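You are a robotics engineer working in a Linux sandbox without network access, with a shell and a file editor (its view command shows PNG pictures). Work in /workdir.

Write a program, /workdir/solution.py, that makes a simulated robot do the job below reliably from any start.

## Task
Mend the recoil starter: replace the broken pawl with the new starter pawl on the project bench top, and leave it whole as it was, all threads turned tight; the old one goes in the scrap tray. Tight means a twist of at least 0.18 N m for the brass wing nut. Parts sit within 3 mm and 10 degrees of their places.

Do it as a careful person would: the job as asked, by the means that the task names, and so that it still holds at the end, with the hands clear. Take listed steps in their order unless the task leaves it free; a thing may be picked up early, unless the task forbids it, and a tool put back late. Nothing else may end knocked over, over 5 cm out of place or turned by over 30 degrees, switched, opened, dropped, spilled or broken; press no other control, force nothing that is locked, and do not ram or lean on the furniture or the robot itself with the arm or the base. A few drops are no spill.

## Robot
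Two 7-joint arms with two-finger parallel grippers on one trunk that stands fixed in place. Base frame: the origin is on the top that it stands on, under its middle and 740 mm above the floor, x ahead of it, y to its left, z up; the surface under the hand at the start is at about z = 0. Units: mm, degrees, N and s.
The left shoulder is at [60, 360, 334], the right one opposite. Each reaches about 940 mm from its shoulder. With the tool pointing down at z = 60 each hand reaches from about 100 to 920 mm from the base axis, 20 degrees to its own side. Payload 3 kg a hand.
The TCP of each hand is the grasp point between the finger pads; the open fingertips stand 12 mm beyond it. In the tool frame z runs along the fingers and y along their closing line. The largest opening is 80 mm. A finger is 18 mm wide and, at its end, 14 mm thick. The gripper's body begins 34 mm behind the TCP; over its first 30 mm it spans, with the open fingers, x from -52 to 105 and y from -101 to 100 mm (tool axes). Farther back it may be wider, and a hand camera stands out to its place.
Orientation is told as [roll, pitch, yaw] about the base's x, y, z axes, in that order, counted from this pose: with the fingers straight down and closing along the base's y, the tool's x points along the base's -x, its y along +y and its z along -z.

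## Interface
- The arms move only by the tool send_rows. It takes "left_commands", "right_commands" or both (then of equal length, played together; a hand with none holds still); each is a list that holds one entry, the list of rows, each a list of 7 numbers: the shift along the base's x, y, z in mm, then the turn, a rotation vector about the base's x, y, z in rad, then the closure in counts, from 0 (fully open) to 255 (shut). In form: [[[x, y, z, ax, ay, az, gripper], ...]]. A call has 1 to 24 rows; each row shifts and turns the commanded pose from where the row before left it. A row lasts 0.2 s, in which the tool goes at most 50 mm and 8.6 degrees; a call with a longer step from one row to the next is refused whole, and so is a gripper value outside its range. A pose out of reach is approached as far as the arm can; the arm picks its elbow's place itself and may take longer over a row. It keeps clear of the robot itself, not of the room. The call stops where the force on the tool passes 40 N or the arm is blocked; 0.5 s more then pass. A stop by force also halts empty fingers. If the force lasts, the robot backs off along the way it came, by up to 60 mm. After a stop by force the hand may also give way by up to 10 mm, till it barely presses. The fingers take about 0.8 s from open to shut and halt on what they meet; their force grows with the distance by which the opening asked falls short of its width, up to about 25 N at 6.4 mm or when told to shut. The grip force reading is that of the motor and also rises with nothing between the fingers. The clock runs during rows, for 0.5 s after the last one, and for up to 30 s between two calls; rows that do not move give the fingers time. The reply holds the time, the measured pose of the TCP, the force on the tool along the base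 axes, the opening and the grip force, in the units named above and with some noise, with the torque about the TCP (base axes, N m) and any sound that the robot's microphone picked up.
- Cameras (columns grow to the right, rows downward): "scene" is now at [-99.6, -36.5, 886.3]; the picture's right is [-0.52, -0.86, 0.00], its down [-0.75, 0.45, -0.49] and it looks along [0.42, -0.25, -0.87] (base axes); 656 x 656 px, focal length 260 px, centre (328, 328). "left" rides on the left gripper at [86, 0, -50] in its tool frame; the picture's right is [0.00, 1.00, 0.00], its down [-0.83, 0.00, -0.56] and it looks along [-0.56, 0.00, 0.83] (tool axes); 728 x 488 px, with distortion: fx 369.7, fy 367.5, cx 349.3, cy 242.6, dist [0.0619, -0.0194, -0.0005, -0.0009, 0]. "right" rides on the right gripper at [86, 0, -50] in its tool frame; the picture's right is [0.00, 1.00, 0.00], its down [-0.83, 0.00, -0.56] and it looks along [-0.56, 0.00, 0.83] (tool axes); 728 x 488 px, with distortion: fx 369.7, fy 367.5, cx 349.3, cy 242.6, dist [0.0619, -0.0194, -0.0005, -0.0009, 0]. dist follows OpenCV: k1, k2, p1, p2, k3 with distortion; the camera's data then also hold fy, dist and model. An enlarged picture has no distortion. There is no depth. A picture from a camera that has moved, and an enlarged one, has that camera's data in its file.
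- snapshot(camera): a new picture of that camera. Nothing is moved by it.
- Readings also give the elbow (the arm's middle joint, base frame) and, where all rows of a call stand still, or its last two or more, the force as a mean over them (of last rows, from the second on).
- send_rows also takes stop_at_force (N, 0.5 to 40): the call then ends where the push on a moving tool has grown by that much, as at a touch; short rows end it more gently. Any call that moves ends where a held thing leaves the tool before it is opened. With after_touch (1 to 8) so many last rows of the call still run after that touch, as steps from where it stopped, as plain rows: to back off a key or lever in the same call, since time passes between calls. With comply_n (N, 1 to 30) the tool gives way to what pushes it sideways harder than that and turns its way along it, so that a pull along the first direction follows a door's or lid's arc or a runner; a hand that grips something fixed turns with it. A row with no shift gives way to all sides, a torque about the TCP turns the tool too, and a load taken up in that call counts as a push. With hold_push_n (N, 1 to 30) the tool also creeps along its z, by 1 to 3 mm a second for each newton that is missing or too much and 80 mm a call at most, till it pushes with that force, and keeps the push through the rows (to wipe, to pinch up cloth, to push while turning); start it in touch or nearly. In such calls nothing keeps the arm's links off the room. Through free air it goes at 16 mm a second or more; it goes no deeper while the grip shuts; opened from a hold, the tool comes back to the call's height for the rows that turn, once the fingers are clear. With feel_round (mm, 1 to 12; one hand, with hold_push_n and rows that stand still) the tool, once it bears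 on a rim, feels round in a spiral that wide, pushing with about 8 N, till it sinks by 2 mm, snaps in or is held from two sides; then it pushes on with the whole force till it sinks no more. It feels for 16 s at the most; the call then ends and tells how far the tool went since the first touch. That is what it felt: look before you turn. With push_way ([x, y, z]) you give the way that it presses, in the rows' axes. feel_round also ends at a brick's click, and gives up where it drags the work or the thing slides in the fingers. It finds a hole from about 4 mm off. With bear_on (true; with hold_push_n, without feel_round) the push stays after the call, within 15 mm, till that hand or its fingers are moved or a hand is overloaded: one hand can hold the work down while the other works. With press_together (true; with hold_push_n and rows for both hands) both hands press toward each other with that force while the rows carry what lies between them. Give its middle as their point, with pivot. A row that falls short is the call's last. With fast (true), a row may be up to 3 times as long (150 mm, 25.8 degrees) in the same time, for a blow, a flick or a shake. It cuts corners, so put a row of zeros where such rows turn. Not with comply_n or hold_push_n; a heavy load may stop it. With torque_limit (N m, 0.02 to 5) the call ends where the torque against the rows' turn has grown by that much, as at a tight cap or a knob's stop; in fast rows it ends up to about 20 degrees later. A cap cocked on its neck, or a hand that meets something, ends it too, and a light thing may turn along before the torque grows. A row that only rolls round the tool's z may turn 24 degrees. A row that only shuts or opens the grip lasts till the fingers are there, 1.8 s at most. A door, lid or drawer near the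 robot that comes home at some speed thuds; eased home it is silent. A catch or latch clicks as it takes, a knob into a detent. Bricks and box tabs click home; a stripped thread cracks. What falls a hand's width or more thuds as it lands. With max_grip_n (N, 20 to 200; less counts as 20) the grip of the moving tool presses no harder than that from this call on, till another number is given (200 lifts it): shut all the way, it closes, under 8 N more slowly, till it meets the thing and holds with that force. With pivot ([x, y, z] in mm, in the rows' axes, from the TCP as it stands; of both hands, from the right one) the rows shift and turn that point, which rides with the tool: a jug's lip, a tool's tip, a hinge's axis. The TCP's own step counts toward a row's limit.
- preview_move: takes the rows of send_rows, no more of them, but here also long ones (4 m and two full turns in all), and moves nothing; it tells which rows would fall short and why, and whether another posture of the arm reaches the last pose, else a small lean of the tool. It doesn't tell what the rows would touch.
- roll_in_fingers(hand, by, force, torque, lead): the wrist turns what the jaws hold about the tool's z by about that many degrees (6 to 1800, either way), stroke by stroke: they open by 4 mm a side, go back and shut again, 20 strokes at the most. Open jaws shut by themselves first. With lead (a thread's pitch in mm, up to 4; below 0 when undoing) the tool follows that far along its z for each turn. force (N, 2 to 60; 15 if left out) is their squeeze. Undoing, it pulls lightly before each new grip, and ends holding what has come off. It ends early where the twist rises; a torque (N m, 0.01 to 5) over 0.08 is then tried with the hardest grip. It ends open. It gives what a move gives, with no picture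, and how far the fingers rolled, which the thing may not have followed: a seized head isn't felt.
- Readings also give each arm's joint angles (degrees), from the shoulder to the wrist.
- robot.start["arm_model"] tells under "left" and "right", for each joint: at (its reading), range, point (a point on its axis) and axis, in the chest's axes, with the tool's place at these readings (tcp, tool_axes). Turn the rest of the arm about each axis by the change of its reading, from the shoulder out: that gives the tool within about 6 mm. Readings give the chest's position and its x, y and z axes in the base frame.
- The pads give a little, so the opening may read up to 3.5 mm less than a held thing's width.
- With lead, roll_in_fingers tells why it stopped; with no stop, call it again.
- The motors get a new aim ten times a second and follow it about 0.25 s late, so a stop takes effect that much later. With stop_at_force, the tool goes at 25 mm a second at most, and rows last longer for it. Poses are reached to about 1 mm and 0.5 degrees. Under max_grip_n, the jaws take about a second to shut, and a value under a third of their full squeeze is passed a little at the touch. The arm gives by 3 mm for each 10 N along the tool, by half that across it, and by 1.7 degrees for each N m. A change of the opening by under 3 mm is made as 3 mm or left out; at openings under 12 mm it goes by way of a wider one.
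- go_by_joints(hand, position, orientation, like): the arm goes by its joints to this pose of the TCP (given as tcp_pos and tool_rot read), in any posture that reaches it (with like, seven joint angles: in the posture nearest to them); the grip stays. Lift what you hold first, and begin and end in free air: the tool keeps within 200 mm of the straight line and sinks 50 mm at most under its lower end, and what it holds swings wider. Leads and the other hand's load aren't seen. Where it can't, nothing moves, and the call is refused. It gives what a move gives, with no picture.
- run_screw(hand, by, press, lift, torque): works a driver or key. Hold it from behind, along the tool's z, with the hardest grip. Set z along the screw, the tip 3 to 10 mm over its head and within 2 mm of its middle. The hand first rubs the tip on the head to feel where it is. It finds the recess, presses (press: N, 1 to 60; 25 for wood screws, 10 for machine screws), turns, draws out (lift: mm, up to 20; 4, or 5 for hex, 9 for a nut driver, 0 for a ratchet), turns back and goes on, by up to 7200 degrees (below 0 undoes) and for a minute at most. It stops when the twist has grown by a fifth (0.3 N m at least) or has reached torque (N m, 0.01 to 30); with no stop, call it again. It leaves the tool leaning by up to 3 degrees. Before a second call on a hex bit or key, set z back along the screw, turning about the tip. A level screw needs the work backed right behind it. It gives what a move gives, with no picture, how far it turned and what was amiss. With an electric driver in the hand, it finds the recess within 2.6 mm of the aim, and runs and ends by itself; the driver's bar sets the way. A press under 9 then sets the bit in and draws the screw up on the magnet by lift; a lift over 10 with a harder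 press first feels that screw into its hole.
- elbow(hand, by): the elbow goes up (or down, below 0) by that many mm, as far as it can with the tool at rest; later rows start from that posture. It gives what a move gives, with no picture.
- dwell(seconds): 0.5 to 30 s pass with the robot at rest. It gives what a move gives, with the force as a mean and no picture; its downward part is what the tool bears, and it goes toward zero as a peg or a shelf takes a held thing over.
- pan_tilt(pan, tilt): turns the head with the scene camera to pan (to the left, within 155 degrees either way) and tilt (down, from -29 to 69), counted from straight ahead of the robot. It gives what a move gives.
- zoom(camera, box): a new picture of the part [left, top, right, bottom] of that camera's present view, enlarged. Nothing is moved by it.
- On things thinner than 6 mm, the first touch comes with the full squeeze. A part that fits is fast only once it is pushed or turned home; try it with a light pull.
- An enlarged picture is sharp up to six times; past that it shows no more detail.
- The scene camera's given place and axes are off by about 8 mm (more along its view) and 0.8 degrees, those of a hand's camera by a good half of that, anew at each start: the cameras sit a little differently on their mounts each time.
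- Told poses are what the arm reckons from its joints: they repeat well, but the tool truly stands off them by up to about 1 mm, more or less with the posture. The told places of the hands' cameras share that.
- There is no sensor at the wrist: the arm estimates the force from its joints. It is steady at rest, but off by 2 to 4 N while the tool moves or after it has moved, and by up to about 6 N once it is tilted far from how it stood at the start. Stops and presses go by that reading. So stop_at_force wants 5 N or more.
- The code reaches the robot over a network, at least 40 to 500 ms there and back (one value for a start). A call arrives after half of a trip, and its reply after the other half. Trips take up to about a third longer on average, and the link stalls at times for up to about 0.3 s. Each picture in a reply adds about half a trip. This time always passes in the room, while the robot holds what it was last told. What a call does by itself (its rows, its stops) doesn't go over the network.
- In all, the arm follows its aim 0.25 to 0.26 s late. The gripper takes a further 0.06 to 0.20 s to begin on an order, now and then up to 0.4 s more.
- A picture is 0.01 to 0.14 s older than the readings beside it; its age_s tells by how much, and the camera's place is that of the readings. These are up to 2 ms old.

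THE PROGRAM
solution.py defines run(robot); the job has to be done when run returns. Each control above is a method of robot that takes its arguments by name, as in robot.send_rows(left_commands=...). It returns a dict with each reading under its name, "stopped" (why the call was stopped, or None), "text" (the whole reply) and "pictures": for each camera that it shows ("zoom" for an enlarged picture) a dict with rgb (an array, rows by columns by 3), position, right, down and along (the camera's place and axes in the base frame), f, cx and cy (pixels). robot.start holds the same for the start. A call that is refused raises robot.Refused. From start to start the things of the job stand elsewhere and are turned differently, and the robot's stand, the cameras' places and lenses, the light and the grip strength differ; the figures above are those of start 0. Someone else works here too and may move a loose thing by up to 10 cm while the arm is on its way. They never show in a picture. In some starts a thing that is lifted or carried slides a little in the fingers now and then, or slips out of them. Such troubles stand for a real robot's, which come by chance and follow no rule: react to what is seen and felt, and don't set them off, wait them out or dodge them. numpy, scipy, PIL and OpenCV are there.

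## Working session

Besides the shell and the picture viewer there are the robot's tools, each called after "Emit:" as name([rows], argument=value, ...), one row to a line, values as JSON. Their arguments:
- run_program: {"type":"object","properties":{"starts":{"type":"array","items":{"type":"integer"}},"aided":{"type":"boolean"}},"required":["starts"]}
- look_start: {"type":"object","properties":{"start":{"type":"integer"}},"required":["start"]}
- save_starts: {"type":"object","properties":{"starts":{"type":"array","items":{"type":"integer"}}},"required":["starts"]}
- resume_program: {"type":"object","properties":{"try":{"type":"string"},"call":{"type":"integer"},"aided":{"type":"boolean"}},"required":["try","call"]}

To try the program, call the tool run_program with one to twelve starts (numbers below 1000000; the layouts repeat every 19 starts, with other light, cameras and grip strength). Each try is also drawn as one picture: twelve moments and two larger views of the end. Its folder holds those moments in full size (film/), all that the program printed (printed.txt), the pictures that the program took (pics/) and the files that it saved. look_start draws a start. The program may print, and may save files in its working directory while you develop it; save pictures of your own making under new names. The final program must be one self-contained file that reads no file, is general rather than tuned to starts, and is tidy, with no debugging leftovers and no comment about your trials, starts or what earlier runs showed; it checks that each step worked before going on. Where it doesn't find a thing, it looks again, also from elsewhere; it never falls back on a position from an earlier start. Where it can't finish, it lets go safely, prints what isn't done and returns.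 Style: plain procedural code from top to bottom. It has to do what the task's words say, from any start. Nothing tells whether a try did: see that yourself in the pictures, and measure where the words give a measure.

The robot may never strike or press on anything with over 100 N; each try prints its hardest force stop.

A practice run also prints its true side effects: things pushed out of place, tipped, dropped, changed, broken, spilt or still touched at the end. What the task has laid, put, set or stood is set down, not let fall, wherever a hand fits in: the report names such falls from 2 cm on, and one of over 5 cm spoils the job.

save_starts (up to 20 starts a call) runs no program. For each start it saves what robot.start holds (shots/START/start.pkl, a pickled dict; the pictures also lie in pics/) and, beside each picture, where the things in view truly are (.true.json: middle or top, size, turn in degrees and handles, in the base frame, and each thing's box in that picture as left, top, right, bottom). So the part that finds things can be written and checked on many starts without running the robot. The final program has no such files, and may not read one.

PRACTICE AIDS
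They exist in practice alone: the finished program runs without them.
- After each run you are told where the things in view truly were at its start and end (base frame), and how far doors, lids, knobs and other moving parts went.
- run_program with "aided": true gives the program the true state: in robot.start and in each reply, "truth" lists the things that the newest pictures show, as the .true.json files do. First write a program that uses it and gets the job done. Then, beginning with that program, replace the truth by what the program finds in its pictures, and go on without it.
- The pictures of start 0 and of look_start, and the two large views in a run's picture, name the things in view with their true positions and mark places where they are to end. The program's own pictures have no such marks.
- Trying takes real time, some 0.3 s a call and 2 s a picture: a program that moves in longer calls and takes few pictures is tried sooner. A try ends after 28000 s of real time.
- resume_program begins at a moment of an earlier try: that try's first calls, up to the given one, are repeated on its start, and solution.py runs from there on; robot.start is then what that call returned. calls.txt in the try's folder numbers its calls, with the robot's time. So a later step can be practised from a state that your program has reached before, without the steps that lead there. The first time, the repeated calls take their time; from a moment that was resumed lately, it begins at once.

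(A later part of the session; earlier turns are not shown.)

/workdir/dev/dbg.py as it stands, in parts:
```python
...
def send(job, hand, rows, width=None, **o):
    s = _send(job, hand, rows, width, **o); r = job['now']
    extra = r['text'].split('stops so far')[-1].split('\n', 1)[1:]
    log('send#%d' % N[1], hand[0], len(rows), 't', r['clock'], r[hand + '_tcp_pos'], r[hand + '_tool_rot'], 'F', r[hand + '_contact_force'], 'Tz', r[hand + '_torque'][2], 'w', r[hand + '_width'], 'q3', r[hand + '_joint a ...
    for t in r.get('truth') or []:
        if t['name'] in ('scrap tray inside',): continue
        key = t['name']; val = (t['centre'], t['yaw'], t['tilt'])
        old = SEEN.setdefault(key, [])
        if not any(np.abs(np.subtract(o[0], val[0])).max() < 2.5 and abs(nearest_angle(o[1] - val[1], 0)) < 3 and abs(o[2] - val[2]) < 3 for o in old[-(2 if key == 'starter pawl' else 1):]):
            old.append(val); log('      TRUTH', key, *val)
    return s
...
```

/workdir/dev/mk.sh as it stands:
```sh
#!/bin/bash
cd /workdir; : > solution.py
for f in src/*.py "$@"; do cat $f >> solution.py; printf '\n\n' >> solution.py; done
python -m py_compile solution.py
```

```bash
cd /workdir; sed -i "s/if t\['name'\] in ('scrap tray inside',): continue/if 'tilt' not in t or 'centre' not in t or 'yaw' not in t: continue/" dev/dbg.py; dev/mk.sh dev/dbg.py; cut -c1-170 runs/017_start0/log.txt | head -70
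```

```text
===== begin after call 0
send#1 r 6 t 1.9 [430.0, -620.2, 350.1] [0.1, 0.1, 0.0] F [0.5, 0.2, 0.0] Tz -0.09 w 80.0 q3 -10.0 !! left_tcp_pos: [557.1, -54.6, 302.2] / left_tool_rot: [0.0, 0.0, 0.0]
      TRUTH recoil starter [277.0, -308.0, 44.0] -21.0 0
      TRUTH guide plate [257.0, -300.0, 68.0] -21.0 0
      TRUTH starter pawl [169.0, -102.0, 18.0] -44.0 0
      TRUTH leaflet [663.0, -190.0, 133.0] -57.0 0
      TRUTH scrap tray [485.0, -452.0, 15.0] -55.0 0
send#2 l 9 t 4.6 [349.3, -119.8, 301.9] [0.0, 0.0, 0.0] F [0.3, -2.1, 1.1] Tz -0.03 w 80.0 q3 12.0 !! left_tcp_pos: [349.3, -119.8, 301.9] / left_tool_rot: [0.0, 0.0, 0.0
      TRUTH parts board [165.0, -106.0, 6.0] -44.0 0
> survey_starter 
  send#3 l 11 t 7.7 [320.6, -130.5, 249.6] [0.0, 0.3, -70.0] F [0.7, -1.1, 3.6] Tz -0.08 w 80.0 q3 17.0 !! left_tcp_pos: [320.6, -130.5, 249.6] / left_tool_rot: [0.0, 0.3
  look v1 left (320.6 -130.5 249.6|-70.0 t0.3)
  < locate v1 RIM (358.2 -233.9 -4.0|0.0 t0.0) 240 0 [8 8 4] = [0.94 (255.1 -298.2 -0.5|0.0 t0.0)] 
  < locate v1 RIM (358.2 -233.9 0.0|0.0 t0.0) 240 0 [8 8 4] = [0.94 (255.1 -298.2 -0.4|0.0 t0.0)] 
  < locate v1 RIM (358.2 -233.9 4.0|0.0 t0.0) 240 0 [8 8 4] = [0.93 (255.4 -296.2 0.7|0.0 t0.0)] 
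  < locate v1 HOUSING (255.1 -298.2 -0.5|0.0 t0.0) 6 180 [8 8 4 5] = [0.86 (255.1 -297.7 -0.1|-20.6 t0.0)] 
> calibrate_on_starter 
  send#5 l 10 t 13.2 [254.2, -296.8, 190.0] [0.1, -0.4, -60.0] F [0.9, -1.6, -0.3] Tz -0.05 w 80.0 q3 43.3 !! left_tcp_pos: [254.2, -296.8, 190.0] / left_tool_rot: [0.1, 
        TRUTH starter pawl [228.0, -289.0, 55.0] 159.0 0
        TRUTH brass wing nut [257.0, -300.0, 83.0] -21.0 0
        TRUTH broken pawl [285.0, -315.0, 55.0] -21.0 0
  > set_elbow left
  look v2 left (254.2 -296.8 190.0|-60.0 t0.4)
  send#8 l 13 t 17.4 [245.3, -252.9, 135.2] [-0.2, -0.2, 15.1] F [1.4, -2.2, 2.5] Tz 0.06 w 80.0 q3 31.7 !! left_tcp_pos: [245.3, -252.9, 135.2] / left_tool_rot: [-0.2, -
  look v3 left (245.3 -252.9 135.2|15.1 t0.3)
  send#10 l 12 t 21.2 [290.7, -317.7, 135.8] [0.2, 0.4, -40.1] F [-0.2, -3.4, 3.2] Tz -0.01 w 80.0 q3 37.2 !! left_tcp_pos: [290.7, -317.7, 135.8] / left_tool_rot: [0.2, 
  look v4 left (290.7 -317.7 135.8|-40.1 t0.4)
  send#12 l 12 t 24.9 [240.4, -267.7, 134.6] [0.1, -0.2, -100.2] F [0.9, -1.2, 2.6] Tz 0.01 w 80.0 q3 49.5 !! left_tcp_pos: [240.4, -267.7, 134.6] / left_tool_rot: [0.1, 
  look v5 left (240.4 -267.7 134.6|-100.2 t0.2)
  send#14 l 13 t 28.8 [254.8, -297.6, 128.9] [-0.3, 0.0, -164.8] F [2.6, -0.4, 3.3] Tz 0.07 w 80.0 q3 56.0 !! left_tcp_pos: [254.8, -297.6, 128.9] / left_tool_rot: [-0.3,
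  look v6 left (254.8 -297.6 128.9|-164.8 t0.3)
  < calibrate left [v2 v3 v4 v5 v6] shape (255.1 -297.7 0.0|-20.6 t0.0) [10 8 6 4 3] = (257.2 -300.2 0.0|-20.7 t0.0) (-85.4 1.6 47.1|90.3 t145.3)
  < calibrate left [v2 v3 v4 v5 v6] shape (257.2 -300.2 0.0|-20.7 t0.0) [2.50 1.50 1 0.60 0.60] = (257.1 -300.1 0.0|-20.4 t0.0) (-85.2 1.4 46.7|90.3 t145.3)
> seek left new pawl
  send#16 l 19 t 34.6 [216.5, -84.6, 189.8] [0.0, -0.2, -50.2] F [-0.6, -2.2, 1.5] Tz -0.2 w 44.1 q3 75.4 !! left_tcp_pos: [216.5, -84.6, 189.8] / left_tool_rot: [0.0, -0
```

Emit:
run_program(starts=[0,1], aided=true)

```text
start 0: the program ran to its end; ended at 665 s after 354 calls; force stops 0; side effects: pressed on beam with the arm or base; picture: runs/018_start0/film.png
truly, at the start (base frame, mm): recoil starter middle [277.0, -308.0, 44.0], turned -21.0 degrees; guide plate middle [257.0, -300.0, 68.0], turned -21.0 degrees; starter pawl middle [169.0, -102.0, 18.0], turned -44.0 degrees; scrap tray inside top [485.0, -452.0, 4.0], turned -55.0 degrees; leaflet middle [663.0, -190.0, 133.0], turned -57.0 degrees; scrap tray middle [485.0, -452.0, 15.0], turned -55.0 degrees
truly, at the end (base frame, mm): recoil starter middle [265.0, -319.0, 44.0], turned -16.0 degrees; starter pawl middle [215.0, -305.0, 55.0], turned 164.0 degrees; guide plate middle [244.0, -314.0, 68.0], turned -11.0 degrees; brass wing nut middle [244.0, -313.0, 83.0], turned -26.0 degrees; scrap tray inside top [485.0, -452.0, 4.0], turned -55.0 degrees; parts board middle [165.0, -106.0, 6.0], turned -44.0 degrees; scrap tray middle [485.0, -452.0, 15.0], turned -55.0 degrees; leaflet middle [663.0, -190.0, 133.0], turned -57.0 degrees
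Not finished: the wing nut can't be seen on its stud.

start 1: the program ran to its end; ended at 636 s after 386 calls; force stops 0; side effects: none; picture: runs/018_start1/film.png
truly, at the start (base frame, mm): recoil starter middle [368.0, -237.0, 44.0], turned -74.0 degrees; starter pawl middle [353.0, -187.0, 55.0], turned 106.0 degrees; guide plate middle [362.0, -216.0, 68.0], turned -74.0 degrees; starter pawl middle [168.0, -109.0, 18.0], turned -48.0 degrees; brass wing nut middle [362.0, -216.0, 83.0], turned -74.0 degrees; scrap tray inside top [507.0, -456.0, 4.0], turned -44.0 degrees; leaflet middle [663.0, -147.0, 133.0], turned -43.0 degrees; scrap tray middle [507.0, -456.0, 15.0], turned -44.0 degrees
truly, at the end (base frame, mm): recoil starter middle [369.0, -237.0, 44.0], turned -74.0 degrees; starter pawl middle [354.0, -186.0, 55.0], turned 106.0 degrees; guide plate middle [363.0, -216.0, 68.0], turned -73.0 degrees; starter pawl middle [371.0, -246.0, 55.0], turned -73.0 degrees; brass wing nut middle [363.0, -216.0, 83.0], turned -110.0 degrees; broken pawl middle [505.0, -452.0, 10.0], turned 179.0 degrees; scrap tray inside top [507.0, -456.0, 4.0], turned -44.0 degrees; scrap tray middle [507.0, -456.0, 15.0], turned -44.0 degrees; leaflet middle [663.0, -147.0, 133.0], turned -43.0 degrees
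The wing nut is tight, at about 0.58 N m.
Done.
```

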